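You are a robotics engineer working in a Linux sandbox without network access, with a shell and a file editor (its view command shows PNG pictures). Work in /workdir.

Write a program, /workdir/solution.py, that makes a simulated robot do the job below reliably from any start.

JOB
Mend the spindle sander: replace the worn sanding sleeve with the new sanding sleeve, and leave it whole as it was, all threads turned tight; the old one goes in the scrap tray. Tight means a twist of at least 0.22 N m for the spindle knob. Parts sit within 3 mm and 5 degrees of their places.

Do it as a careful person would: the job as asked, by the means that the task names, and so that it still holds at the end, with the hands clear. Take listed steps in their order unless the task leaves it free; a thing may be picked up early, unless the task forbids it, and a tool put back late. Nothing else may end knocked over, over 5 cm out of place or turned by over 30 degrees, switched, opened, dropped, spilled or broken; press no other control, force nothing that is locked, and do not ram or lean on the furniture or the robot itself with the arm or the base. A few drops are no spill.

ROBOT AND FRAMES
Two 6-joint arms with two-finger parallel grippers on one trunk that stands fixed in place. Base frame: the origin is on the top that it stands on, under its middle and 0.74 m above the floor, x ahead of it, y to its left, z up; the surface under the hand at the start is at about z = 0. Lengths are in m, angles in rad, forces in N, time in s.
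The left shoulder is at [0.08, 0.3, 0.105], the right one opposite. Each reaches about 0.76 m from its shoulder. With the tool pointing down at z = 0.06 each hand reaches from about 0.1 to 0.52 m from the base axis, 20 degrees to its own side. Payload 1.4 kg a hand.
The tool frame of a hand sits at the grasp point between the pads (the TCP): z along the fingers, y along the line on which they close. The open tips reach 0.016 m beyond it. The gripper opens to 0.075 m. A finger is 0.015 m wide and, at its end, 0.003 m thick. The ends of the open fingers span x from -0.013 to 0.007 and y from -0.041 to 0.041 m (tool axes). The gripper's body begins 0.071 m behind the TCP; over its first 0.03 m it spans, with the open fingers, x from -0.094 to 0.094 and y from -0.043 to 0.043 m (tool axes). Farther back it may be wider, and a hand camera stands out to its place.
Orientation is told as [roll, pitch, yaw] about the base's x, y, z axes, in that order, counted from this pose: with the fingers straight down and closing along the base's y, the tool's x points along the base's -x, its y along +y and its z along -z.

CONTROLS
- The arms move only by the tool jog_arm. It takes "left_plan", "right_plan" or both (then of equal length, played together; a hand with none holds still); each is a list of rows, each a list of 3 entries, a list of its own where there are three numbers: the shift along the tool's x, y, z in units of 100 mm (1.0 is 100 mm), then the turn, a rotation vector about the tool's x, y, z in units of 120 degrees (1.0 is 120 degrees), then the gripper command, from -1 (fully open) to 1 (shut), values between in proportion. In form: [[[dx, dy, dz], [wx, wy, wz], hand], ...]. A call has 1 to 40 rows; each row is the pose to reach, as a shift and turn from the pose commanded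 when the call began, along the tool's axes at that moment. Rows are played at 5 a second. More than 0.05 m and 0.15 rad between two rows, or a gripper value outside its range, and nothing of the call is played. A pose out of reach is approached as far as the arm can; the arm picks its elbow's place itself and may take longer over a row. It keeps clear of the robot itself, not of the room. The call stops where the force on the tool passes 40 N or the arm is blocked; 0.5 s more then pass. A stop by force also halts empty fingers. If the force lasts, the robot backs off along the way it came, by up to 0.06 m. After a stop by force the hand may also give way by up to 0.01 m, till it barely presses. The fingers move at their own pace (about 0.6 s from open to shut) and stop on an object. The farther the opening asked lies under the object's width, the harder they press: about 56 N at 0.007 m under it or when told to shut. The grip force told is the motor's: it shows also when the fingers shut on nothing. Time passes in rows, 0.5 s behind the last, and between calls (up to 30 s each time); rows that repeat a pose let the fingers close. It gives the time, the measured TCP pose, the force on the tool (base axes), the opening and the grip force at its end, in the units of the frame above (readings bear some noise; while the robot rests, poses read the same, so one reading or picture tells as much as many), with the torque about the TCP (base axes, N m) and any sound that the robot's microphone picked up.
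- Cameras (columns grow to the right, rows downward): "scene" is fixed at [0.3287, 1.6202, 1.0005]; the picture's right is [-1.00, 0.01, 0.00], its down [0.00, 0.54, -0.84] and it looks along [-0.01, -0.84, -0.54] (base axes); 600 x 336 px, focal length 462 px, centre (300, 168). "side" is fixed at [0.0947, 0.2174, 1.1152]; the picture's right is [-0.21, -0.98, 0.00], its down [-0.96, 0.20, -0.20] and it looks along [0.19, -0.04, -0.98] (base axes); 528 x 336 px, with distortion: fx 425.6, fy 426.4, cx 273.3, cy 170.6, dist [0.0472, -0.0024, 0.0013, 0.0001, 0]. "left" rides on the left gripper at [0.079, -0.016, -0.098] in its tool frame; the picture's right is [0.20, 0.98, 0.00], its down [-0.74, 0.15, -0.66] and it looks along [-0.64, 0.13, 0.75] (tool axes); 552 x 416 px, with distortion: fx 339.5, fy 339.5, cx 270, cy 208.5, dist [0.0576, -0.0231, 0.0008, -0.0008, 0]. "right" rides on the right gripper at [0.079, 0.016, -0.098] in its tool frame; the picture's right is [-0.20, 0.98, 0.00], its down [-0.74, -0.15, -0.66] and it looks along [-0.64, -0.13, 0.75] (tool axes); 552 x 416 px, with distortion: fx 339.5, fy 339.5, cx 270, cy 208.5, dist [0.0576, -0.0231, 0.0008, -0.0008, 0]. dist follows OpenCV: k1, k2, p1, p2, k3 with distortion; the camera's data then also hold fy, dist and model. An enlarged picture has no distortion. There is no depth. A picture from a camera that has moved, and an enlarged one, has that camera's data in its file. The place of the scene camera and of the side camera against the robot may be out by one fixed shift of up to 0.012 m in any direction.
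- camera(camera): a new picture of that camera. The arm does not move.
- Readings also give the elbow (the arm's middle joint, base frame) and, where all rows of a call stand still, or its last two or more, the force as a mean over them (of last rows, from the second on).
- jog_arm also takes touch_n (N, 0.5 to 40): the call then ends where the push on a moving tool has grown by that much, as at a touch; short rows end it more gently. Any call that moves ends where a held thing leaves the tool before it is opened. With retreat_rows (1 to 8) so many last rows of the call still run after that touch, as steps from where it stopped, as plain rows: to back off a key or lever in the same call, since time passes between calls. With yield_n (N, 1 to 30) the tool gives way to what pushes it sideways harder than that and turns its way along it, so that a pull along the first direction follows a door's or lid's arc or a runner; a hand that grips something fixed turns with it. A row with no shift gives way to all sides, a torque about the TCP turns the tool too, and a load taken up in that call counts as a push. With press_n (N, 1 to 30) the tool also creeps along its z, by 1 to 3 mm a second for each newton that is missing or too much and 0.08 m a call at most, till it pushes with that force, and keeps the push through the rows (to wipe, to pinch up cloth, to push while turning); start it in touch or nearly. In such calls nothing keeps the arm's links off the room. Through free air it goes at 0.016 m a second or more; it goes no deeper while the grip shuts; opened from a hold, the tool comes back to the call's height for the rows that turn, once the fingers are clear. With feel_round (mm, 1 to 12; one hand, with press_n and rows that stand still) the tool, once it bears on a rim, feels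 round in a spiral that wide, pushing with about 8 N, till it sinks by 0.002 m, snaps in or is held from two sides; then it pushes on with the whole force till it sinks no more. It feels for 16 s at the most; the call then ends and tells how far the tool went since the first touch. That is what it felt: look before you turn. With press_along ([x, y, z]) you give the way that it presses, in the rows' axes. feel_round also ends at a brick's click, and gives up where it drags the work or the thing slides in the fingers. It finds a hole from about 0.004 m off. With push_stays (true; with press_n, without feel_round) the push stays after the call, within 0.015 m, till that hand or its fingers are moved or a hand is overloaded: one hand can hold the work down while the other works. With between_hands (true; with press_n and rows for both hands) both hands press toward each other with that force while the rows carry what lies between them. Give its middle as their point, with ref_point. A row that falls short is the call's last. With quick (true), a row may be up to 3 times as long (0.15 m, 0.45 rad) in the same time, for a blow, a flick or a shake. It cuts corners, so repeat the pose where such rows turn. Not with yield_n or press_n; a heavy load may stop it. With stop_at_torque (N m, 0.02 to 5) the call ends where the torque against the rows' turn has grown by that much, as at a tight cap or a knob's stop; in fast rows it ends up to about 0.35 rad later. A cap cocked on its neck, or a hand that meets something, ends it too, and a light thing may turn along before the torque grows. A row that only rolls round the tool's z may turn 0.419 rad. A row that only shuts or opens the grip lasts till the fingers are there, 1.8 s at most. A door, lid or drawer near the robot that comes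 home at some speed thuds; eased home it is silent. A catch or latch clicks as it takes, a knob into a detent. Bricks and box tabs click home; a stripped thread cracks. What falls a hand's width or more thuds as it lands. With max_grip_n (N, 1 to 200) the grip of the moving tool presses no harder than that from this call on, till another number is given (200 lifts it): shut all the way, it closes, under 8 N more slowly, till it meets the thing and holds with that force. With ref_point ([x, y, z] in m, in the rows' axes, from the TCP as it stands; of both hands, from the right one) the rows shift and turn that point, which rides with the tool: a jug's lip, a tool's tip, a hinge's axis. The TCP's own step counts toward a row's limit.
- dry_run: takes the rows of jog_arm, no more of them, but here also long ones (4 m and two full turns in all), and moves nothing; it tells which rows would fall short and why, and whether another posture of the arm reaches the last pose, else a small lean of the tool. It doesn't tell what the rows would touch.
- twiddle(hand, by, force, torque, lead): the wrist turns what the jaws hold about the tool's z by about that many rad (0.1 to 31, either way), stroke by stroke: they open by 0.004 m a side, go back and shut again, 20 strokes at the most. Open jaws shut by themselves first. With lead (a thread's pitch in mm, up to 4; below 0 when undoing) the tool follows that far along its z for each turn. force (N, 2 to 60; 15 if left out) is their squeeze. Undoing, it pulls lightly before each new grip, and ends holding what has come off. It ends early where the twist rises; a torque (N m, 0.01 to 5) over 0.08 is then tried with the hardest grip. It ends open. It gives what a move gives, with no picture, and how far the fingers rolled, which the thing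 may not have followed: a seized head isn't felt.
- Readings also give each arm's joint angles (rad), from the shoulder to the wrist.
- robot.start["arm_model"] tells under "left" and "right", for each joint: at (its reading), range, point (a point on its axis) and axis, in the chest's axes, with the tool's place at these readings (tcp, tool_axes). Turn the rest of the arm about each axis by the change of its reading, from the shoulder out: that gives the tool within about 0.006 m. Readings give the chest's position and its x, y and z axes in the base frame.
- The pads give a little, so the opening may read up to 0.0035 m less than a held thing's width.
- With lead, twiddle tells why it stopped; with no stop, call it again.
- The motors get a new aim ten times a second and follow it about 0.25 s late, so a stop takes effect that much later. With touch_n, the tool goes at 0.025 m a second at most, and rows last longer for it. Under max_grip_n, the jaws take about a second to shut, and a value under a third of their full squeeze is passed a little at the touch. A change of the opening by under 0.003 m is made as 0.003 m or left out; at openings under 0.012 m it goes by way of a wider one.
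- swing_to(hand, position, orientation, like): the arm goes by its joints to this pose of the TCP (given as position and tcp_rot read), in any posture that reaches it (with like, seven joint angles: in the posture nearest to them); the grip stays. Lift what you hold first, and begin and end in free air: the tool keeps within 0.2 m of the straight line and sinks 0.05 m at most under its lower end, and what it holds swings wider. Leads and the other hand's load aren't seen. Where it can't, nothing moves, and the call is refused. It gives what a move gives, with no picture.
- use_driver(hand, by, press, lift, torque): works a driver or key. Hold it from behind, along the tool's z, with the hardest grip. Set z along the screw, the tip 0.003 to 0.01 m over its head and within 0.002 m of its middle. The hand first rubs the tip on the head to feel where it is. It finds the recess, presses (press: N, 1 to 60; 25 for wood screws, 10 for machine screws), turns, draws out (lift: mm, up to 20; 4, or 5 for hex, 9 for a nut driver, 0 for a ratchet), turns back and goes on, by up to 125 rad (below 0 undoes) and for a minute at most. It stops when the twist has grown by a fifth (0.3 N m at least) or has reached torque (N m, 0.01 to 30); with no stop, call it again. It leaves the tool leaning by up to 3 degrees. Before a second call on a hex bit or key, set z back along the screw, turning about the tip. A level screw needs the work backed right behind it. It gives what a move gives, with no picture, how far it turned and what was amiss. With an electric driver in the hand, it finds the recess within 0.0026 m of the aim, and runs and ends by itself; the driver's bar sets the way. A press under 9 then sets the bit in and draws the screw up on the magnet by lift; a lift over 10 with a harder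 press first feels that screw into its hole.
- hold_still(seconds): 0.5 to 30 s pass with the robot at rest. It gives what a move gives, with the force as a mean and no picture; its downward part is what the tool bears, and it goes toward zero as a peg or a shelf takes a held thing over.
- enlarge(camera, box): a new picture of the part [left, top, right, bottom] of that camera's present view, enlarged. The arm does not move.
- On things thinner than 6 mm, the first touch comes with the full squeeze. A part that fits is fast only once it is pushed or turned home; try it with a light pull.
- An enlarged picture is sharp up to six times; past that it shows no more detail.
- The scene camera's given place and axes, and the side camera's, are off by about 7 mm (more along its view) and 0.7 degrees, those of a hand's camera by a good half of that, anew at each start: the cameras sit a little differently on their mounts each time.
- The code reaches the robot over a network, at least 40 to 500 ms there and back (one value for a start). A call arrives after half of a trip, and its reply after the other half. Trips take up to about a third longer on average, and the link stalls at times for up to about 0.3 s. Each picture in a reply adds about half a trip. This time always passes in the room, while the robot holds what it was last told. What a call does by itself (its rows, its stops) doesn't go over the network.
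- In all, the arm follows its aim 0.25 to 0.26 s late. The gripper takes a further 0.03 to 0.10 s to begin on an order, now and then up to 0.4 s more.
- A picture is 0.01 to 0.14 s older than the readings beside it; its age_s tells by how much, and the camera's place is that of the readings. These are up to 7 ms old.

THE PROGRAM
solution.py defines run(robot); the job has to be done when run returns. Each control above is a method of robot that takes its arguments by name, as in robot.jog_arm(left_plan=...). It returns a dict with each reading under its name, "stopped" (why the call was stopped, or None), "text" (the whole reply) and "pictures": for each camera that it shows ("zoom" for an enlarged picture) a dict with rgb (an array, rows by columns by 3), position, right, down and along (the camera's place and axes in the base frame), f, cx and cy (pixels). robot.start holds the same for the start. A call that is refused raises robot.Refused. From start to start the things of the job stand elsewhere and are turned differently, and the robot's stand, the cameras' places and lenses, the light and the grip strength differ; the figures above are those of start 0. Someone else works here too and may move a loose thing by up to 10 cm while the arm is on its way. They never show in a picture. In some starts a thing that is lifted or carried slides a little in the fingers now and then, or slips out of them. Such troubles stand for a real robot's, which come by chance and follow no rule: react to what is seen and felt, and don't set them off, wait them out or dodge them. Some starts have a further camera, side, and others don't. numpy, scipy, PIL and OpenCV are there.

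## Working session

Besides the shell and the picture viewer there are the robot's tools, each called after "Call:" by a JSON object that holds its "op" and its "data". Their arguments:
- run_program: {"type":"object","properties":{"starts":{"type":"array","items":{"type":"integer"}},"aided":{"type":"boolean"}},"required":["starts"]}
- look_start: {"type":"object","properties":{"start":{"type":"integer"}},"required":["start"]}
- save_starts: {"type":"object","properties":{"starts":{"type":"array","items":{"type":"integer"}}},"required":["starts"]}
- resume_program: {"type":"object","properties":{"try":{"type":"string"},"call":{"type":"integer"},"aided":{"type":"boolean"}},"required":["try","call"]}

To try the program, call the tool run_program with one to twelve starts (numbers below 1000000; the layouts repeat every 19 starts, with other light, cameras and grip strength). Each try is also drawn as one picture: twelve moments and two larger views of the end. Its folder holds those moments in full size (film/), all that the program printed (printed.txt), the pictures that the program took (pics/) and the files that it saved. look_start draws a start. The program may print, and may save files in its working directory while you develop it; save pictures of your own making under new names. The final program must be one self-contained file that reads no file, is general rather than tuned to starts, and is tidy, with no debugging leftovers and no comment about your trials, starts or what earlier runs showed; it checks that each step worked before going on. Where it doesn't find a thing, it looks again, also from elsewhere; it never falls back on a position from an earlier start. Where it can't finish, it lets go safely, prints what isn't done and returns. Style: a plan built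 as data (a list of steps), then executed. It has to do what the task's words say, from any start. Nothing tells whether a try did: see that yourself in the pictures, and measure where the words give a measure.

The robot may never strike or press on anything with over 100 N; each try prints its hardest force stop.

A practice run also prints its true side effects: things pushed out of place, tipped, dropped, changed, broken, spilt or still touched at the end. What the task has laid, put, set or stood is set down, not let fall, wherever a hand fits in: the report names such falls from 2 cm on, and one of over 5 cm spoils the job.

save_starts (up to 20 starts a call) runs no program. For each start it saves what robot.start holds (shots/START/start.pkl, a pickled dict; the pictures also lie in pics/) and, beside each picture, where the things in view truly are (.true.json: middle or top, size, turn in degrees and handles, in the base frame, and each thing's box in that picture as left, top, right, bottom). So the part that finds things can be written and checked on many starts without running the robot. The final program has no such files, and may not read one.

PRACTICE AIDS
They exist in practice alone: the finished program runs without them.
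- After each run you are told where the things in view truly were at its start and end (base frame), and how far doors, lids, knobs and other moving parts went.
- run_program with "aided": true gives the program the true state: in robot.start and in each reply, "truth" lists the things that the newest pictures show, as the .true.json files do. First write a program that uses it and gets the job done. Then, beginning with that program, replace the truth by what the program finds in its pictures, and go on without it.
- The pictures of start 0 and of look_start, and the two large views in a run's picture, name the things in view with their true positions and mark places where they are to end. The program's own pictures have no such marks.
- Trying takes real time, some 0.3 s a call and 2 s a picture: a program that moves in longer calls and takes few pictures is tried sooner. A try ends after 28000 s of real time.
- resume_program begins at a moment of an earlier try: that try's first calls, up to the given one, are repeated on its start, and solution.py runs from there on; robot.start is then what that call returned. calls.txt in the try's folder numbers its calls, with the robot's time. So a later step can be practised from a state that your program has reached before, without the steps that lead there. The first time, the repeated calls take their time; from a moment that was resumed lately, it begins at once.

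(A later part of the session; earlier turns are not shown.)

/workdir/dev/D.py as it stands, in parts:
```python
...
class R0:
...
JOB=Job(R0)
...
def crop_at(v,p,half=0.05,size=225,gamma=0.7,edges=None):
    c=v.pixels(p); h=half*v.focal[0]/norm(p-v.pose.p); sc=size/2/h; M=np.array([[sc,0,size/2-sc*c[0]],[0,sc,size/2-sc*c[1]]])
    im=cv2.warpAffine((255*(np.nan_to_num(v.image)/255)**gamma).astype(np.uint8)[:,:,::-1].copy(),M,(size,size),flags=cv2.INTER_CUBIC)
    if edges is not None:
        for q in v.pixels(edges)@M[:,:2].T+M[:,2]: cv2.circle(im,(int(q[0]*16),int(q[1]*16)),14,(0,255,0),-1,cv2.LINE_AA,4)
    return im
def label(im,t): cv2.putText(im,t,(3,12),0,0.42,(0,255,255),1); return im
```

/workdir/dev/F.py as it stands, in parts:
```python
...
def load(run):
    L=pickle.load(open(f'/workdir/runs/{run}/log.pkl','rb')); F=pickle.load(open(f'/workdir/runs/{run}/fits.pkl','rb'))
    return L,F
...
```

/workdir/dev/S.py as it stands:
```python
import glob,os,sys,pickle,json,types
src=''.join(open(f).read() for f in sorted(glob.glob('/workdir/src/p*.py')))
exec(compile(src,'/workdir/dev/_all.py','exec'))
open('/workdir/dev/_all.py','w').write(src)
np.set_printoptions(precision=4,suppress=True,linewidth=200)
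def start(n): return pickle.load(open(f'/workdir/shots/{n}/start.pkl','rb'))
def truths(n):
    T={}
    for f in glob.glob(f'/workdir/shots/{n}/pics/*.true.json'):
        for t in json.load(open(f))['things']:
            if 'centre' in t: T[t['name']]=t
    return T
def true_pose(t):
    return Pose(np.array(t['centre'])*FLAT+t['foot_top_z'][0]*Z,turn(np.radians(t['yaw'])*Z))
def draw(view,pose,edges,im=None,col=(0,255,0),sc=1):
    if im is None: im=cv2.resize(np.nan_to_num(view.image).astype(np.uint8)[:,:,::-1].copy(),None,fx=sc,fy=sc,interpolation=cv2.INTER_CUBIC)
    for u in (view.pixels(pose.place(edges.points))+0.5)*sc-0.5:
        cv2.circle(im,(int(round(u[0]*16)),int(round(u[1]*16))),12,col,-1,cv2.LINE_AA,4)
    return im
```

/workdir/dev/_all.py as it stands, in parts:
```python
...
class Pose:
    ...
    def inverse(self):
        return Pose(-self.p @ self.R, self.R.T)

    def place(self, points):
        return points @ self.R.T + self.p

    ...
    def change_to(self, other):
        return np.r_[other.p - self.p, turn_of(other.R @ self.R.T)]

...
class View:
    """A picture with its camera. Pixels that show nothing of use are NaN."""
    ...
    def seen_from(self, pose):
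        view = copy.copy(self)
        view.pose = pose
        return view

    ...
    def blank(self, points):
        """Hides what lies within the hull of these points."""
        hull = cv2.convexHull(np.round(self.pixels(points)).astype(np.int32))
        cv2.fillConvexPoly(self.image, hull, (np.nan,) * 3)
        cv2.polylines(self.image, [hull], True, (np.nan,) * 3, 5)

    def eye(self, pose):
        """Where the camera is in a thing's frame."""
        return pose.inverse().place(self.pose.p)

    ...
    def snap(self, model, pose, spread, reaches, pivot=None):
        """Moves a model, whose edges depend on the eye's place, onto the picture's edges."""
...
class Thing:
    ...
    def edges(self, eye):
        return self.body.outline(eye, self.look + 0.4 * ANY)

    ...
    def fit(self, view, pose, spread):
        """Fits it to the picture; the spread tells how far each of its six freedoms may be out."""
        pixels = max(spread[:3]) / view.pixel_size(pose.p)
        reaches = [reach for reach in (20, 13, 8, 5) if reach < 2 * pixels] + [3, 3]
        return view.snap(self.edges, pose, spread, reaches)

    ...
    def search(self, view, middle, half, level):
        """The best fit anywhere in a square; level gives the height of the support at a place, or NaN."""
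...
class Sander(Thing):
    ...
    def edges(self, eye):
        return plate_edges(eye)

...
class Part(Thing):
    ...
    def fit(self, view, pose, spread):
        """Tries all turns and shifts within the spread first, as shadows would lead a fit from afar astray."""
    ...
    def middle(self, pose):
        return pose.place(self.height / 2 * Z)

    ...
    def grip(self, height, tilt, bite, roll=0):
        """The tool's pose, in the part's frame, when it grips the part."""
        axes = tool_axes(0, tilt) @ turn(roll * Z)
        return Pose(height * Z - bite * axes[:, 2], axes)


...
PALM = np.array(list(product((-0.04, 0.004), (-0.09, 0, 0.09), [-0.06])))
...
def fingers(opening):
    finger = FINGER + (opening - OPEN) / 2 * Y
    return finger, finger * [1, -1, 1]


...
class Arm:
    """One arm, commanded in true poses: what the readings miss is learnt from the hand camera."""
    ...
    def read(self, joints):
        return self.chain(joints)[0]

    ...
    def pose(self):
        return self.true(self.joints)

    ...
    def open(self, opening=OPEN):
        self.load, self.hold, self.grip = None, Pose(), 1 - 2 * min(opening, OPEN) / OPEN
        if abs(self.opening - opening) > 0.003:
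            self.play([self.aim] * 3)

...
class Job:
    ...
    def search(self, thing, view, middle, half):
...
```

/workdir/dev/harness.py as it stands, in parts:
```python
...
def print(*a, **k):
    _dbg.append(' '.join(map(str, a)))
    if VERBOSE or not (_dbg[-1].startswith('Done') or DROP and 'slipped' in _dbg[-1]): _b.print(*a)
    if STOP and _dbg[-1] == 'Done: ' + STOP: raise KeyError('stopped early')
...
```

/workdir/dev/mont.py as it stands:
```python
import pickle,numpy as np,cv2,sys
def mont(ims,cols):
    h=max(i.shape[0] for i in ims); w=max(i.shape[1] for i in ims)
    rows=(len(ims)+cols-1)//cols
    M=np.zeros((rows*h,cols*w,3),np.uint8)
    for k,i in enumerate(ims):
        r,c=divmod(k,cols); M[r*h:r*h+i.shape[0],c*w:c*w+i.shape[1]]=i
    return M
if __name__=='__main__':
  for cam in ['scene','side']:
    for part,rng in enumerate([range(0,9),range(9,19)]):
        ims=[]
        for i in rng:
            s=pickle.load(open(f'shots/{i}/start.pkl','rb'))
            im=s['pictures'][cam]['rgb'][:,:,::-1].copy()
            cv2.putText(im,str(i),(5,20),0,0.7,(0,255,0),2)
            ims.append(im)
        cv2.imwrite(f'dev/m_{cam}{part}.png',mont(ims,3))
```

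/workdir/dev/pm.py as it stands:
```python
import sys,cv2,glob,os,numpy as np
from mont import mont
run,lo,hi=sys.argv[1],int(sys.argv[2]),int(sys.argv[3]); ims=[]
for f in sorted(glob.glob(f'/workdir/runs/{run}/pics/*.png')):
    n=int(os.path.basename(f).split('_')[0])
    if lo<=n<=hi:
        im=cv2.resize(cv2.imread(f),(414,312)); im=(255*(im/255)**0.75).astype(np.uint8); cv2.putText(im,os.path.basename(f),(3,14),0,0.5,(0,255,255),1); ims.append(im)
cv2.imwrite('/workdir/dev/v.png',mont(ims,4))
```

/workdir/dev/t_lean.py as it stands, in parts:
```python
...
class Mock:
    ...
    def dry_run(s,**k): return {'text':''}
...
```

View /workdir/dev/v.png

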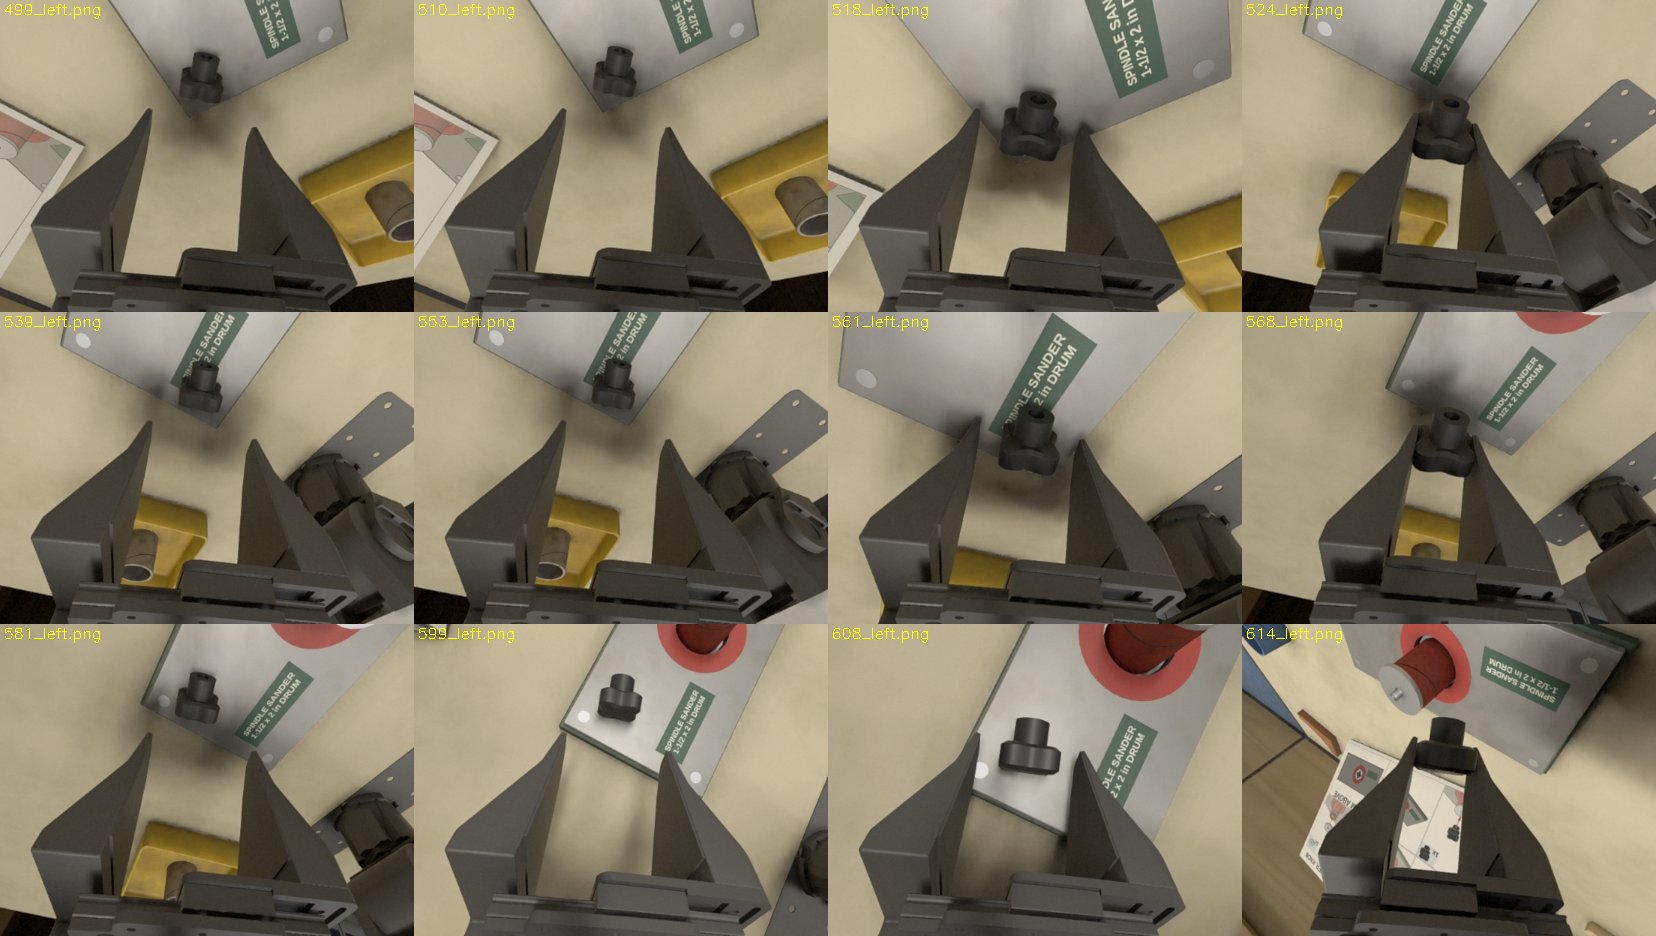

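Call:
{"op": "run_program", "data": {"starts": [1011,1006,1000], "aided": true}}

```text
start 1011: the program ran to its end; ended at 890 s after 472 calls; force stops 0; side effects: none; picture: runs/037_start1011/film.png
truly, at the start (base frame, m): new sanding sleeve middle [0.295, -0.033, 0.025], turned -154.0 degrees; spindle washer middle [0.27, 0.165, 0.061], turned -90.0 degrees; spindle knob middle [0.27, 0.165, 0.077], turned -90.0 degrees; worn sanding sleeve middle [0.27, 0.165, 0.033], turned -90.0 degrees; scrap tray top [0.195, 0.511, 0.004], turned -81.0 degrees; wide sanding sleeve middle [0.36, -0.175, 0.025], turned -90.0 degrees; spindle sander leaflet middle [0.617, 0.12, 0.133], turned -69.0 degrees; cherry shelf bracket middle [0.694, -0.265, 0.01], turned -104.0 degrees; scrap tray middle [0.195, 0.511, 0.02], turned -81.0 degrees; maple shelf bracket middle [0.698, 0.583, 0.01], turned -82.0 degrees
truly, at the end (base frame, m): new sanding sleeve middle [0.27, 0.166, 0.033], turned -123.0 degrees; spindle washer middle [0.27, 0.165, 0.06], turned -114.0 degrees; spindle knob middle [0.27, 0.165, 0.076], turned 156.0 degrees; worn sanding sleeve middle [0.192, 0.508, 0.029], turned -8.0 degrees; scrap tray top [0.195, 0.511, 0.004], turned -81.0 degrees; scrap tray middle [0.195, 0.511, 0.02], turned -81.0 degrees; wide sanding sleeve middle [0.36, -0.175, 0.025], turned -90.0 degrees; pull backplate middle [0.309, -0.75, 0.026], turned -90.0 degrees; hardware board middle [0.335, -0.75, 0.014], turned -90.0 degrees
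The knob bears 0.66 N m.
calls 473 pictures 70 cpu 33

start 1006: the program ran to its end; ended at 772 s after 481 calls; force stops 0; side effects: none; picture: runs/037_start1006/film.png
truly, at the start (base frame, m): new sanding sleeve middle [0.13, -0.16, 0.025], turned 128.0 degrees; spindle washer middle [0.27, -0.035, 0.061], turned -90.0 degrees; spindle knob middle [0.27, -0.035, 0.077], turned -90.0 degrees; worn sanding sleeve middle [0.27, -0.035, 0.033], turned -90.0 degrees; scrap tray top [0.307, 0.244, 0.004], turned -88.0 degrees; wide sanding sleeve middle [0.36, -0.375, 0.025], turned -90.0 degrees; scrap tray middle [0.307, 0.244, 0.02], turned -88.0 degrees; spindle sander leaflet middle [0.607, -0.083, 0.133], turned -79.0 degrees; maple shelf bracket middle [0.698, 0.383, 0.01], turned -82.0 degrees; cherry shelf bracket middle [0.694, -0.465, 0.01], turned -104.0 degrees
truly, at the end (base frame, m): new sanding sleeve middle [0.27, -0.035, 0.033], turned 120.0 degrees; spindle washer middle [0.27, -0.035, 0.06], turned -79.0 degrees; spindle knob middle [0.27, -0.035, 0.076], turned 154.0 degrees; worn sanding sleeve middle [0.306, 0.247, 0.029], turned -52.0 degrees; scrap tray top [0.307, 0.244, 0.004], turned -88.0 degrees; wide sanding sleeve middle [0.36, -0.375, 0.025], turned -90.0 degrees; scrap tray middle [0.307, 0.244, 0.02], turned -88.0 degrees
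The knob bears 0.78 N m.
calls 482 pictures 70 cpu 33

start 1000: the program ran to its end; ended at 767 s after 485 calls; force stops 0; side effects: none; picture: runs/037_start1000/film.png
truly, at the start (base frame, m): new sanding sleeve middle [0.43, -0.135, 0.025], turned -46.0 degrees; spindle washer middle [0.286, -0.187, 0.061], turned -45.0 degrees; spindle knob middle [0.286, -0.187, 0.077], turned -45.0 degrees; worn sanding sleeve middle [0.286, -0.187, 0.033], turned -45.0 degrees; scrap tray top [0.245, 0.064, 0.004], turned -77.0 degrees; maple shelf bracket middle [0.294, 0.41, 0.01], turned -37.0 degrees; wide sanding sleeve middle [0.59, -0.364, 0.025], turned -45.0 degrees; scrap tray middle [0.245, 0.064, 0.02], turned -77.0 degrees; spindle sander leaflet middle [0.548, 0.155, 0.133], turned -50.0 degrees
truly, at the end (base frame, m): new sanding sleeve middle [0.287, -0.188, 0.033], turned -81.0 degrees; spindle washer middle [0.287, -0.187, 0.06], turned -62.0 degrees; spindle knob middle [0.286, -0.187, 0.076], turned -37.0 degrees; worn sanding sleeve middle [0.247, 0.051, 0.029], turned -5.0 degrees; scrap tray top [0.245, 0.064, 0.004], turned -77.0 degrees; maple shelf bracket middle [0.294, 0.41, 0.01], turned -37.0 degrees; scrap tray middle [0.245, 0.064, 0.02], turned -77.0 degrees; spindle sander leaflet middle [0.548, 0.155, 0.133], turned -50.0 degrees; wide sanding sleeve middle [0.59, -0.364, 0.025], turned -45.0 degrees
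The knob bears 0.68 N m.
calls 486 pictures 71 cpu 34
```

```bash
cd /workdir; awk '{d=$2-p; p=$2; if (($1>=325&&$1<=403)||($1>=556&&$1<=585)) printf "%s:%s%.1f ", $1, substr($4,1,1), d}' runs/036_start1011/calls.txt; echo; echo; awk '{d=$2-p; p=$2; if (($1>=325&&$1<=375)) printf "%s:%s%.1f ", $1, substr($4,1,1), d}' runs/037_start1011/calls.txt; echo; grep -A22 "Done: put the washer back" runs/037_start1011/debug.txt | cut -c1-200
cd dev; cat > crop.py <<'E'
import sys,cv2,numpy as np
from mont import mont
ims=[]
for f in sys.argv[1:]:
    im=cv2.imread('/workdir/runs/'+f)[60:280,170:390]; im=cv2.resize(im,None,fx=2.4,fy=2.4,interpolation=cv2.INTER_CUBIC); im=(255*(im/255)**0.55).astype(np.uint8); cv2.putText(im,f,(3,14),0,0.5,(0,255,255),1); ims.append(im)
cv2.imwrite('v.png',mont(ims,3))
E
python3 crop.py 036_start1011/pics/{383,401,415}_left.png
```

```text
325:j1.9 326:j1.4 327:j1.5 328:j1.4 329:j1.5 330:j1.5 331:c0.3 332:j1.5 333:j2.5 334:j1.7 335:j1.8 336:j2.7 337:j1.1 338:j1.0 339:c0.4 340:j2.4 341:j1.0 342:j1.1 343:j1.0 344:j1.0 345:j1.2 346:j1.1 347:j1.0 348:j1.1 349:j5.8 350:j1.7 351:j6.0 352:j1.0 353:j1.3 354:j1.1 355:j1.0 356:c0.4 357:j1.6 358:j1.0 359:j1.1 360:j1.0 361:j1.1 362:j1.1 363:j1.0 364:j1.1 365:j5.7 366:j1.7 367:j5.9 368:j1.0 369:j1.3 370:c0.3 371:j1.4 372:j1.0 373:j1.0 374:j1.2 375:j1.1 376:j1.0 377:j1.1 378:j1.0 379:j1.1 380:j1.1 381:j5.7 382:j1.8 383:d0.4 384:j1.0 385:j6.1 386:j1.1 387:j1.2 388:j1.5 389:j1.5 390:j1.5 391:j1.5 392:j1.0 393:j1.3 394:j1.3 395:j1.2 396:j1.3 397:j1.1 398:j1.7 399:j2.0 400:j1.2 401:j1.8 402:d0.3 403:j5.1 556:c0.3 557:j2.2 558:j2.5 559:j1.6 560:j1.9 561:j4.5 562:c0.4 563:j1.6 564:j1.1 565:d0.4 566:d0.4 567:d0.3 568:d0.4 569:j1.5 570:j2.1 571:j1.3 572:j1.6 573:d0.4 574:d0.4 575:d0.3 576:j1.5 577:j2.0 578:j1.2 579:j1.6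 580:d0.4 581:j1.5 582:j1.4 583:j1.3 584:j1.6 585:d0.4 

325:j1.9 326:j1.8 327:j1.1 328:c0.3 329:j1.4 330:j1.4 331:j1.5 332:j1.5 333:j1.5 334:j1.5 335:c0.3 336:j1.6 337:j2.5 338:j1.6 339:j1.9 340:j2.7 341:j1.1 342:c0.4 343:j1.5 344:j1.2 345:j1.0 346:j1.1 347:j1.1 348:j1.0 349:j1.0 350:j1.1 351:j5.7 352:j1.7 353:j1.0 354:j1.1 355:j1.6 356:j1.6 357:c0.3 358:j6.4 359:c0.4 360:j1.5 361:j1.5 362:j1.5 363:j1.4 364:j1.3 365:j1.2 366:j2.6 367:j1.1 368:j5.9 369:j1.7 370:j5.9 371:c0.3 372:j1.7 373:j2.8 374:j1.1 375:j5.9 
Done: put the washer back
   [324] plan knob left grip [ 0.  0. 22.] tilt 0 from [252.5 267.6  13.9] roll 0.02 to [277.4 165.   70. ] roll 1.44
   [328] sight left n 159 [ 1.2 -0.2  0.7] [-0.6  -0.15  0.06]
   [334] lower left -1.4 lag [ 0.9 -0.5  0. ] miss [0.2 0.  1.4]
   [335] sight left n 91 [ 1.2  0.9 -0.4] [-0.17 -0.17  0.13]
   [337] closed left on knob 0.0312
   [341] settled [-0.6 -0.8  0. ]
   [342] sight left n 170 [-0.1  0.9  0.2] [ 0.44  0.19 -0.02]
   [342] hold [ 0.5  0.2 19.6] knob share 0.54 n 19 at [277.6 166.8  77.9] tilt 1.1 err [-1.  -0.3  0.2] yaw -86.0 truetilt 1 z [0.077, 0.106]
   [346] settled [ 0.1 -0.1 -0.4]
   [349] lower left 0.4 lag [ 0.1 -0.3  1.1] miss [ 0.4  0.4 -0.4]
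   [351] stroke roll -1.57 z 0.0911 w 0.0312
   [353] comes off False
   [357] sight left n 151 [-1.8 -0.6 -1.7] [ 0.39 -0.15  0.15]
   [357] spindle knob share 0.82 n 51 at [277.7 165.6  69.5] tilt 0.0 err [ 0.3  0.7 -1.3] yaw 102.0 truetilt 0 z [0.07, 0.098]
Done: put the knob back
   [359] sight left n 166 [ 0.7 -0.8  2. ] [-0.39 -0.11 -0.38]
   [359] spindle knob share 0.85 n 54 at [276.9 164.2  69.8] tilt 0.1 err [-0.5 -0.7 -1. ] yaw 102.0 truetilt 0 z [0.07, 0.098]
   [364] lower left -0.2 lag [ 0.4 -0.4  1.8] miss [-0.  -0.3  0.2]
   [365] settled [-0.1  0.4 -0.3]
   [366] closed left on knob 0.031
   [368] stroke roll -1.56 z 0.0929 w 0.031
   [371] sight left n 147 [ 0.5  0.5 -0.2] [ 0.01  0.12 -0.01]
```

View /workdir/dev/v.png

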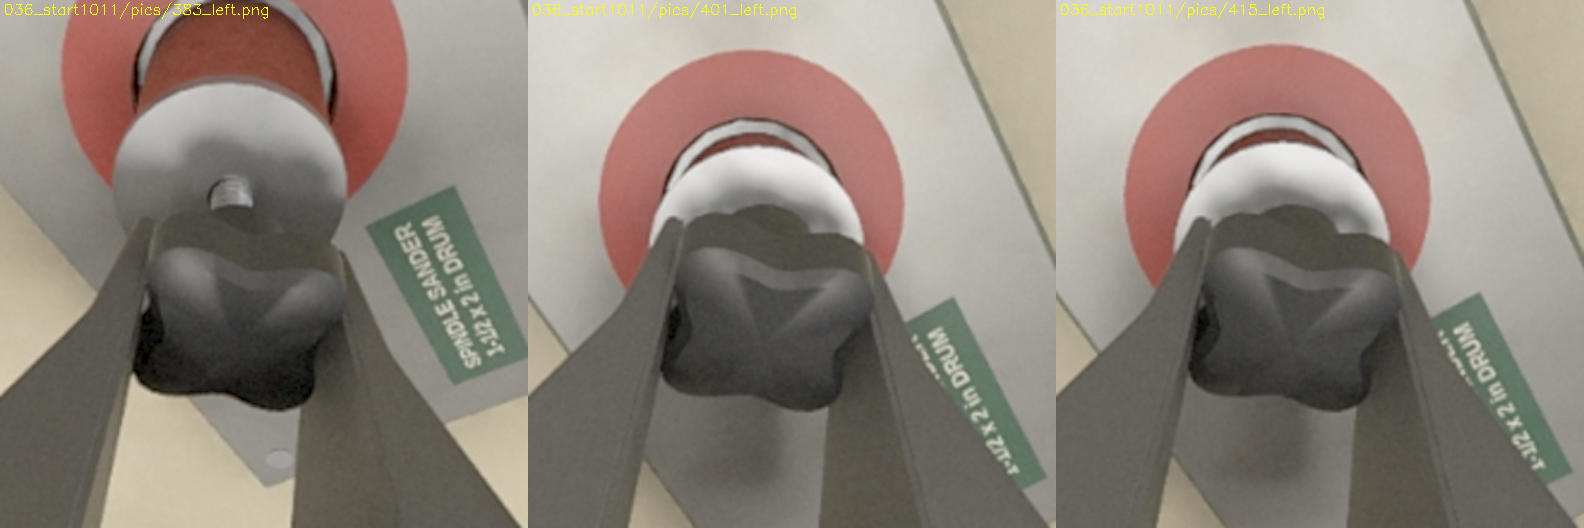

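```bash
cd /workdir/dev; export OPENBLAS_NUM_THREADS=1; cat t_hold.py; cat > P.py <<'E'
"""views from a run's pics folder"""
from D import *
def pic(run,f):
    d=json.load(open(f'/workdir/runs/{run}/pics/{f}.json')); d['rgb']=cv2.imread(f'/workdir/runs/{run}/pics/{f}.png')[:,:,::-1].copy(); return d
def mount_of(run,name):
    d=pic(run,f'000_{name}'); v=View(d)
    r=np.array([0.2,0.98,0]) if name=='left' else np.array([-0.2,0.98,0]); 
    s=start(1); v1=View(s['pictures'][name]); a=Arm(R0,name); nominal=a.read(a.joints).inverse()@v1.pose
    tool=v.pose@nominal.inverse()
    seen=v.snap(finger_edges,tool,[0.004]*3+[0.005]*3,(30,20,12,6,3),v.pose.p)
    return seen.pose.inverse()@v.pose, nominal
def hand_view(run,f,name,opening):
    m,nom=mount_of(run,name); v=View(pic(run,f)); tool=v.pose@nom.inverse(); v=v.seen_from(m)
    for o in (*fingers(opening),PALM): v.blank(o)
    return v,tool
E
cat > t_h2.py <<'E'
from P import *
k=JOB.knob; ims=[]
for f in ('383','401','415'):
    v,tool=hand_view('036_start1011',f+'_left','left',0.031); print(f,'tool tilt',np.degrees(np.arccos(-tool.R[2,2])),tool.p)
    prior=Pose(0.0026*-Z)@k.grip(*k.holds[0]).inverse()
    for sp in ([0.004,0.001,0.014,0.02,0.3,0.02],[0.012,0.001,0.014,0.02,0.8,0.02]):
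        r=k.fit(v,prior,sp); c=prior.change_to(r.pose); print('  ',round(r.share,2),r.count,(k.middle(r.pose)-k.middle(prior))*1e3,np.degrees(c[3:]))
        ims.append(label(crop_at(v,k.middle(prior),0.035,400,0.55,r.pose.place(k.edges(v.eye(r.pose)).points)),f'{f} {r.share:.2f}'))
cv2.imwrite('v.png',mont(ims,4))
E
python3 t_h2.py
```

```text
from D import *
res={}; ims=[]
rng=np.random.default_rng(0)
for d in samples(sys.argv[1]):
    if not d['load']: continue
    k=[k for k in NAMES if getattr(JOB,k).name==d['load']][0]; th=getattr(JOB,k)
    v=view_of(d); j=job_of(d); tool=Pose(*d['tool']); hold=Pose(*d['hold'])
    hold=hold+-th.middle(hold)*Y
    v=v.seen_from(tool.inverse()@v.pose)
    m=middle_of(d,k)
    if m is None: continue
    m=tool.inverse().place(m); tt=d['truth'][NAMES[k]]['tilt']
    spread=eval(sys.argv[2])
    for off in (0,1,1,1):
        h0=hold+rng.uniform(-1,1,3)*[0.002,0,0.006]*off
        f=th.fit(v,h0,spread); e=th.middle(f.pose)-m; et=abs(np.degrees(np.arccos(min(1,abs((tool@f.pose).R[2,2]))))-tt)
        res.setdefault((k,off),[]).append((f.share,*e*1e3,et))
        if (f.share<0.58 or norm(e)>0.004 or et>3) and len(ims)<32: ims.append(label(crop_at(v,m,0.04,edges=f.pose.place(th.edges(v.eye(f.pose)).points)),f"{d['run'][9:]} {d['n']} {k} {off} {f.share:.2f} {norm(e)*1e3:.0f} {et:.0f}"))
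for k in sorted(res):
    r=np.array(res[k]); print(k,len(r),np.percentile(r[:,0],[0,5,50,100]).round(2),r[:,1:].mean(0).round(1),r[:,1:].std(0).round(1),abs(r[:,1:]).max(0).round(1),(r[:,4]>3).sum())
if ims: cv2.imwrite('v.png',mont(ims,8))
383 tool tilt 2.855141464001824 [0.2693 0.1661 0.0988]
   0.5 22 [-0.0751 -0.3592  2.069 ] [ 0.2729 -0.4884 -0.232 ]
   0.65 17 [-9.1466  0.2137  4.725 ] [ -0.2284 -43.0653  -0.0055]
401 tool tilt 17.69734165211239 [0.2655 0.1635 0.1036]
   0.69 27 [-0.1516  0.1139  2.161 ] [-0.0727  0.8329  0.0795]
   0.68 27 [0.0583 0.0687 1.8755] [-0.0203  0.9234  0.0833]
415 tool tilt 17.19695510728002 [0.265  0.1639 0.1039]
   0.66 27 [-0.2405  0.1256  2.2469] [-0.0232  0.8103  0.0302]
   0.66 27 [-0.2405  0.1256  2.2469] [-0.0232  0.8103  0.0302]
```

View /workdir/dev/v.png

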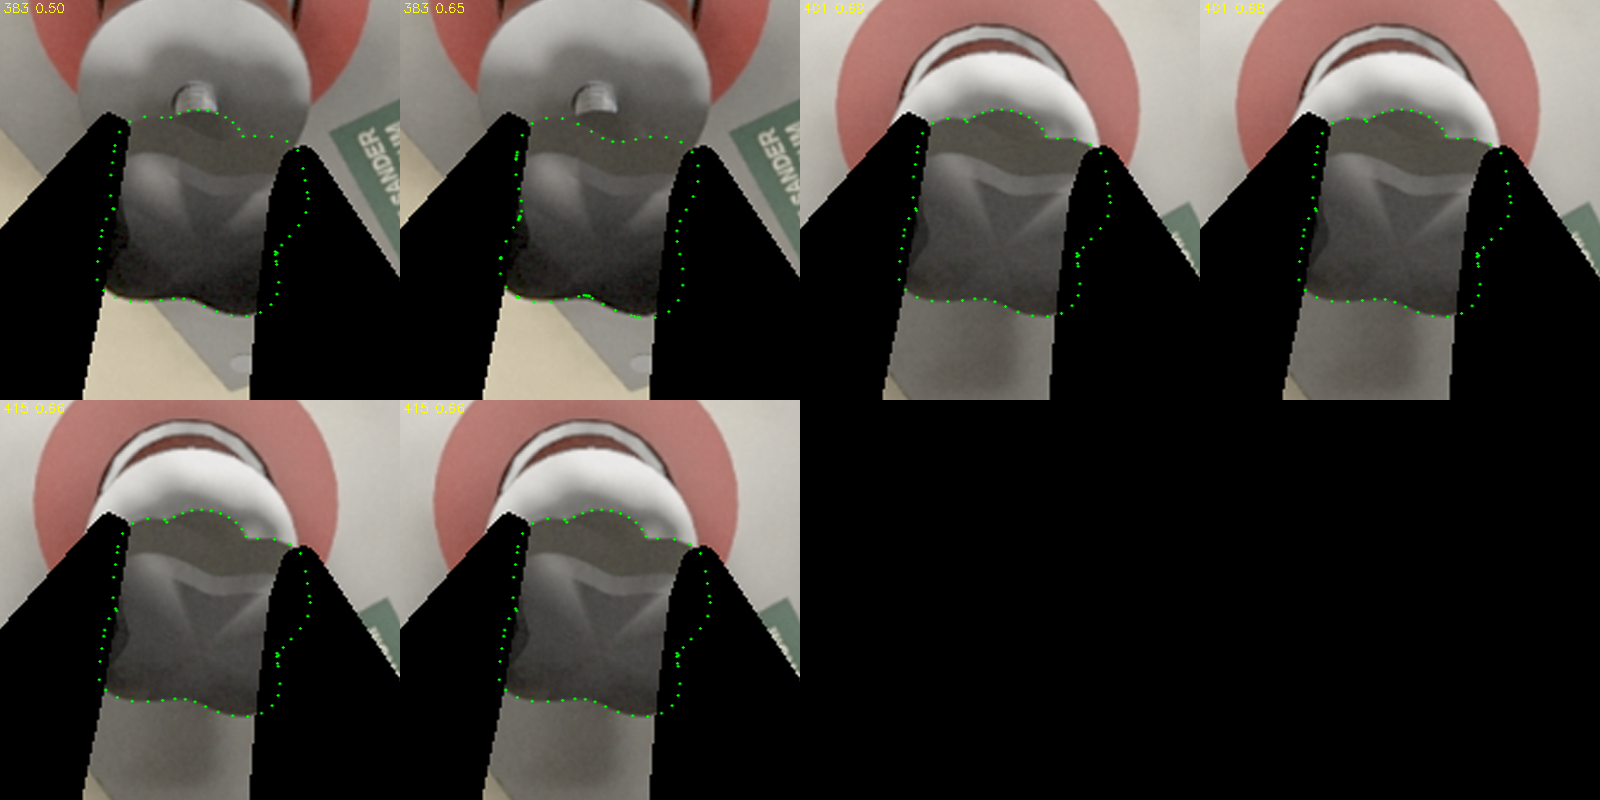

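```bash
cd /workdir/runs; python3 - <<'E'
import glob,re,numpy as np,collections
R=collections.defaultdict(list)
for f in sorted(glob.glob('0[23][0-9]_*/debug.txt')):
    if f[:3]<'027': continue
    grip=None
    for l in open(f):
        m=re.search(r'plan (.*?) (left|right) grip \[(.*?)\] tilt (\d+)',l)
        if m: grip=(m[1],int(m[4]))
        m=re.search(r'\[(\d+)\] hold \[(.*?)\] (.*?) share ([\d.]+) n (\d+) at \[(.*?)\] tilt ([\d.]+) (?:err \[(.*?)\] yaw \S+ truetilt (\d+))?',l)
        if m:
            h=np.array(m[2].split(),float); at=np.array(m[6].split(),float); e=np.array(m[8].split(),float) if m[8] else None
            R[m[3]].append((f[:-10],int(m[1]),h,float(m[4]),int(m[5]),at,float(m[7]),e,int(m[9]) if m[9] else -1,grip))
for k,v in R.items():
    sh=np.array([r[3] for r in v]); print(k,len(v),'share pct',np.percentile(sh,[0,2,10,50]).round(2))
    for r in v:
        t,tt=r[6],r[8]; tt=min(tt,180-tt)
        if (8<t<80 or (tt>=0 and abs(t-tt)>3) or (r[7] is not None and np.linalg.norm(r[7])>4.5)) : print('   ',r[0],r[1],r[2],r[3],r[4],'z',r[5][2],'tilt',t,'true',r[8],r[7],r[9])
v=[r for r in R['knob'] if r[6]<8]
for nm,s in (('low',[r for r in v if r[5][2]<82]),('high',[r for r in v if r[5][2]>=82])):
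    print(nm,len(s),np.percentile([r[3] for r in s],[0,5,25,50]).round(2),'z hold',np.percentile([r[2][2] for r in s],[0,5,50,95,100]),'x',np.percentile([r[2][0] for r in s],[0,5,50,95,100]),'tilt',np.percentile([r[8] for r in s],[50,90,100]))
E
```

```text
knob 100 share pct [0.49 0.52 0.59 0.72]
    031_start21 466 [20.5  0.   7.3] 0.52 12 z 101.4 tilt 75.3 true 65 [ 1.2 -4.5  1.8] ('knob', 90)
    031_start23 579 [ 0.1 -0.3 19.6] 0.54 21 z 78.3 tilt 4.8 true 1 [-1.1 -2.   0.5] ('knob', 0)
    031_start25 488 [-11.7  -0.6  25.6] 0.67 16 z 73.0 tilt 11.6 true 3 [-3.9  4.  -7. ] ('knob', 0)
    031_start25 499 [-13.1  -0.6  24.7] 0.61 13 z 76.9 tilt 5.9 true 13 [-3.2  3.2 -7.9] ('knob', 0)
    031_start25 514 [-2.8 -0.3 22. ] 0.67 25 z 82.6 tilt 16.4 true 16 [ 0.4 -0.5 -1.7] ('knob', 0)
    035_start105 1518 [14.9 -0.  -7.2] 0.64 27 z 102.4 tilt 88.9 true 91 [ 1.3 -5.5  0.7] ('knob', 134)
washer 67 share pct [0.62 0.66 0.75 0.87]
    027_start1 327 [ 0.3  0.1 17.6] 0.66 34 z 73.6 tilt 5.4 true 1 [-0.  -0.5 -2.3] ('washer', 0)
    031_start17 410 [ 2.8  0.  13. ] 0.73 56 z 75.5 tilt 9.5 true 11 [ 0.   0.2 -0.5] ('washer', 0)
worn sleeve 38 share pct [0.61 0.68 0.72 0.74]
    028_start16 225 [-0.1  0.2 31.6] 0.74 65 z 85.9 tilt 0.5 true 1 [ 4.9  1.9 -0.8] ('worn sleeve', 0)
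    028_start4 226 [-0.7  0.  32.8] 0.76 67 z 84.9 tilt 0.3 true 2 [-5.7  0.4  0.2] ('worn sleeve', 0)
    028_start5 225 [-1.4 -0.1 32.7] 0.7 61 z 88.1 tilt 3.3 true 4 [-4.   3.  -3.6] ('worn sleeve', 0)
    031_start23 251 [-0.2  0.4 32.7] 0.73 61 z 86.8 tilt 1.0 true 1 [-8.4 -0.8  0.1] ('worn sleeve', 0)
    037_start1000 231 [-0.6 -0.2 32.5] 0.81 66 z 84.2 tilt 2.0 true 2 [ 1.6 -1.2  4.5] ('worn sleeve', 0)
new sleeve 39 share pct [0.67 0.67 0.68 0.72]
low 32 [0.49 0.52 0.56 0.62] z hold [19.6   19.82  22.05  24.205 27.4  ] x [-13.1    -3.605  -0.5     0.545   0.8  ] tilt [ 1.   6.8 13. ]
high 62 [0.68 0.7  0.73 0.78] z hold [-13.4   -13.2    20.9    23.195  23.5  ] x [-16.     -0.7     0.3     1.795  14.2  ] tilt [  1. 180. 180.]
```

```bash
cd /workdir; cat > solution.py <<'E'
def run(robot):
    s = robot.start
    print({k: v for k, v in s.items() if k in ('stopped', 'text')})
    print(robot.hold_still(seconds=0.5)['text'])
    print(robot.dry_run(left_plan=[[[0,0,0],[0,0,0],1],[[0,0,0.1],[0,0,0],1]])['text'])
    print(robot.jog_arm(left_plan=[[[0,0,0],[0,0,0],1]]*2)['text'])
E
cd dev; python3 - <<'E'
import pickle,glob,re,collections,gc
C=collections.Counter()
for f in sorted(glob.glob('/workdir/runs/03[15]_*/log.pkl')):
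    L=pickle.load(open(f,'rb'))
    for i,(n,k,r) in enumerate(L):
        if n=='jog_arm':
            for l in r['text'].split('\n'):
                if not re.match(r'^(time|left_|right_|chest)',l):
                    key=re.sub(r'[-\d.]+','#',l)[:200]
                    if C[key]==0: print(f[14:-8],i,r['stopped'],l[:400])
                    C[key]+=1
    del L; gc.collect()
print(C)
E
```

```text
031_start10 1 None left joints allow a turn about the tool's z of: [2.094, -2.094]
031_start10 2 None right joints allow a turn about the tool's z of: [2.269, -2.269]
031_start10 255 None heard: thud
031_start10 523 stopped in row 15 (right hand): the torque grew by the amount asked; the commanded pose is now the measured one stopped in row 15 (right hand): the torque grew by the amount asked; the commanded pose is now the measured one
031_start19 398 stopped in row 1 (left hand): the held thing left the tool; the commanded pose is now the measured one stopped in row 1 (left hand): the held thing left the tool; the commanded pose is now the measured one
031_start19 591 stopped in row 11 (left hand): the torque grew by the amount asked; the commanded pose is now the measured one stopped in row 11 (left hand): the torque grew by the amount asked; the commanded pose is now the measured one
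Counter({"right joints allow a turn about the tool's z of: [#, #]": 7958, "left joints allow a turn about the tool's z of: [#, #]": 2715, 'stopped in row # (right hand): the torque grew by the amount asked; the commanded pose is now the measured one': 12, 'stopped in row # (left hand): the held thing left the tool; the commanded pose is now the measured one': 2, 'stopped in row # (left hand): the torque grew by the amount asked; the commanded pose is now the measured one': 2, 'heard: thud': 1})
```

Call:
{"op": "resume_program", "data": {"try": "036_start1011", "call": 564}}

```text
start 1011: the program ran to its end; ended at 914 s after 3 calls; force stops 0; side effects: ss knob is still touched; picture: runs/038_start1011/film.png
truly, at the start (base frame, m): new sanding sleeve middle [0.295, -0.033, 0.025], turned -154.0 degrees; spindle washer middle [0.27, 0.165, 0.061], turned -90.0 degrees; spindle knob middle [0.27, 0.165, 0.077], turned -90.0 degrees; worn sanding sleeve middle [0.27, 0.165, 0.033], turned -90.0 degrees; scrap tray top [0.195, 0.511, 0.004], turned -81.0 degrees; wide sanding sleeve middle [0.36, -0.175, 0.025], turned -90.0 degrees; spindle sander leaflet middle [0.617, 0.12, 0.133], turned -69.0 degrees; cherry shelf bracket middle [0.694, -0.265, 0.01], turned -104.0 degrees; scrap tray middle [0.195, 0.511, 0.02], turned -81.0 degrees; maple shelf bracket middle [0.698, 0.583, 0.01], turned -82.0 degrees
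truly, at the end (base frame, m): new sanding sleeve middle [0.271, 0.166, 0.033], turned -140.0 degrees; spindle washer middle [0.27, 0.164, 0.061], turned -98.0 degrees; spindle knob middle [0.229, 0.252, 0.114], turned -158.0 degrees; worn sanding sleeve middle [0.192, 0.509, 0.029], turned 9.0 degrees; scrap tray top [0.195, 0.511, 0.004], turned -81.0 degrees; wide sanding sleeve middle [0.36, -0.175, 0.025], turned -90.0 degrees; scrap tray middle [0.195, 0.511, 0.02], turned -81.0 degrees; spindle sander leaflet middle [0.617, 0.12, 0.133], turned -69.0 degrees; pull backplate middle [0.309, -0.75, 0.026], turned -90.0 degrees; hardware board middle [0.335, -0.75, 0.014], turned -90.0 degrees
oached as far as the arm can: row 1 (row 1: the arm would meet the robot's body; short by 0.006 m and 0.0 rad)\nright_position: [0.2358, -0.3615, 0.158]\nright_tcp_rot: [-0.022, -0.026, -0.333]\nright_wrist_force: [-0.9, -1.4, -0.7]\nright_torque: [0.02, 0.0, 0.01]\nright_gripper_width: 0.075\nright_gripper_force: 0.1\nright_joint angles: [-0.319, -0.176, 0.0, 1.85, 1.442, 1.593, 0.014]\nright_elbow: [0.035, -0.2921, 0.365]\nleft joints allow a turn about the tool's z of: [1.745, -2.443]\nchest position: [0.0, -0.0, 0.1049]\nchest axes: [[1.0, 0.0, 0.0], [0.0, 1.0, 0.0], [0.0, 0.0, 1.0]]"}
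time: 912.6
left_position: [0.2285, 0.2613, 0.1209]
left_tcp_rot: [-0.539, -0.426, -0.028]
left_wrist_force: [-0.1, 0.5, -0.2]
left_mean force: [0.27, 0.79, 0.01]
left_torque: [0.01, -0.01, -0.05]
left_gripper_width: 0.0315
left_gripper_force: 27.3
left_joint angles: [-0.3, -0.51, 0.0, 2.297, 1.14, 0.927, -0.377]
left_elbow: [-0.044, 0.268, 0.3359]
right_position: [0.2358, -0.3615, 0.158]
right_tcp_rot: [-0.022, -0.026, -0.333]
right_wrist_force: [-1.1, -0.1, -0.1]
right_mean force: [0.05, -0.12, -0.14]
right_torque: [0.0, 0.04, -0.02]
right_gripper_width: 0.075
right_gripper_force: 0.1
right_joint angles: [-0.319, -0.176, 0.0, 1.85, 1.442, 1.593, 0.014]
right_elbow: [0.035, -0.2921, 0.365]
chest position: [0.0, -0.0, 0.1049]
chest axes: [[1.0, 0.0, 0.0], [0.0, 1.0, 0.0], [0.0, 0.0, 1.0]]
left hand would fall short: row 2 (row 2: the arm would meet the robot's body; short by 0.01 m and 0.0 rad; no clear posture reaches the last pose from here; it does with the tool turned by [-0.122, 0.157, -0.157] rad about the base axes)
time: 914.1
left_position: [0.2285, 0.2613, 0.1208]
left_tcp_rot: [-0.539, -0.426, -0.028]
left_wrist_force: [0.6, 1.4, -0.8]
left_mean force: [-0.11, 0.5, 0.06]
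left_torque: [-0.03, -0.02, -0.01]
left_gripper_width: 0.0315
left_gripper_force: 27.2
left_joint angles: [-0.3, -0.51, 0.0, 2.297, 1.14, 0.927, -0.377]
left_elbow: [-0.044, 0.268, 0.3359]
right_position: [0.2358, -0.3615, 0.158]
right_tcp_rot: [-0.022, -0.026, -0.333]
right_wrist_force: [-0.1, -0.9, -0.3]
right_mean force: [0.11, -0.24, -0.07]
right_torque: [0.0, 0.01, -0.01]
right_gripper_width: 0.075
right_gripper_force: 0.0
right_joint angles: [-0.319, -0.176, 0.0, 1.85, 1.442, 1.593, 0.014]
right_elbow: [0.035, -0.2921, 0.365]
left joints allow a turn about the tool's z of: [1.745, -2.443]
chest position: [0.0, -0.0, 0.1049]
chest axes: [[1.0, 0.0, 0.0], [0.0, 1.0, 0.0], [0.0, 0.0, 1.0]]
```

```bash
cd /workdir; cat runs/038_start1011/printed.txt | head -c 1500; echo; for r in 1006 1000 1008; do ls runs/036_start$r/pics/*.png | xargs -n1 basename | tr '\n' ' ' | sed 's/.png//g; s/_right/r/g; s/_left/l/g'; echo; done; cd dev; python3 pm.py 036_start1006 290 385; cp v.png v1.png;  python3 pm.py 036_start1000 330 410
```

```text
{'stopped': None, 'text': "time: 911.2\nleft_position: [0.2286, 0.2615, 0.1209]\nleft_tcp_rot: [-0.539, -0.426, -0.026]\nleft_wrist_force: [-1.0, -0.9, -1.1]\nleft_torque: [0.02, -0.01, 0.04]\nleft_gripper_width: 0.0315\nleft_gripper_force: 27.8\nleft_joint angles: [-0.302, -0.508, 0.0, 2.297, 1.14, 0.927, -0.377]\nleft_elbow: [-0.044, 0.268, 0.3359]\nleft hand out of reach, approached as far as the arm can: row 1 (row 1: the arm would meet the robot's body; short by 0.006 m and 0.0 rad)\nright_position: [0.2358, -0.3615, 0.158]\nright_tcp_rot: [-0.022, -0.026, -0.333]\nright_wrist_force: [-0.9, -1.4, -0.7]\nright_torque: [0.02, 0.0, 0.01]\nright_gripper_width: 0.075\nright_gripper_force: 0.1\nright_joint angles: [-0.319, -0.176, 0.0, 1.85, 1.442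, 1.593, 0.014]\nright_elbow: [0.035, -0.2921, 0.365]\nleft joints allow a turn about the tool's z of: [1.745, -2.443]\nchest position: [0.0, -0.0, 0.1049]\nchest axes: [[1.0, 0.0, 0.0], [0.0, 1.0, 0.0], [0.0, 0.0, 1.0]]"}
time: 912.6
left_position: [0.2285, 0.2613, 0.1209]
left_tcp_rot: [-0.539, -0.426, -0.028]
left_wrist_force: [-0.1, 0.5, -0.2]
left_mean force: [0.27, 0.79, 0.01]
left_torque: [0.01, -0.01, -0.05]
left_gripper_width: 0.0315
left_gripper_force: 27.3
left_joint angles: [-0.3, -0.51, 0.0, 2.297, 1.14, 0.927, -0.377]
left_elbow: [-0.044, 0.268, 0.3359]
right_position: [0.2358, -0.3615, 0.158]
right_tcp_rot: [-0.022, -0.026, -0.333]
right_wrist_force: [-1.1, -0.1, -0.1]
right_mean force: [0.05, -0.12, -0.14]
right_torque
000l 000r 000_scene 000_side 005_scene 006_side 010r 013r 015r 018r 020r 023r 027l 029l 031l 034l 037_scene 038_side 042l 045l 048_scene 049_side 053r 056r 061r 080r 090r 100r 110r 120r 129r 139r 148r 157r 167r 176r 185r 199r 207r 213r 220r 233r 242l 252l 259l 262l 277l 278l 288r 300r 303r 312r 322r 329r 351r 358r 366r 373r 390r 397r 404r 411r 429r 431r 444r 452r 461r 470r 479r 489r 497r 507r 515r 523r 532r 540r 554r 
000l 000r 000_scene 000_side 005_scene 006_side 009r 013r 015r 018r 020r 022r 026l 029l 031l 033l 036_scene 037_side 041l 044l 047_scene 048_side 051r 055r 060r 078r 088r 098r 108r 118r 127r 137r 146r 156r 165r 174r 183r 191r 206r 214r 220r 226r 241r 247r 257r 263r 267r 280r 281r 287r 297r 305r 325r 332r 339r 344r 348r 354r 360r 367r 385r 391r 398r 407r 420r 423r 435r 443r 450r 458r 465r 473r 480r 488r 495r 503r 510r 517r 545r 
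000l 000r 000_scene 000_side 005_scene 006_side 010r 013r 016r 018r 021r 023r 027l 030l 032l 034l 037_scene 038_side 042l 045l 048_scene 049_side 052r 056r 061r 080r 091r 101r 111r 121r 130r 140r 149r 158r 167r 176r 186r 201r 208r 215r 221r 235r 243l 253l 259l 263l 279l 280l 289r 295r 298r 302r 308r 318r 326r 349r 356r 363r 370r 385r 391r 398r 407r 423r 425r 438r 447r 454r 463r 471r 480r 488r 497r 505r 513r 521r 528r 555r 
```

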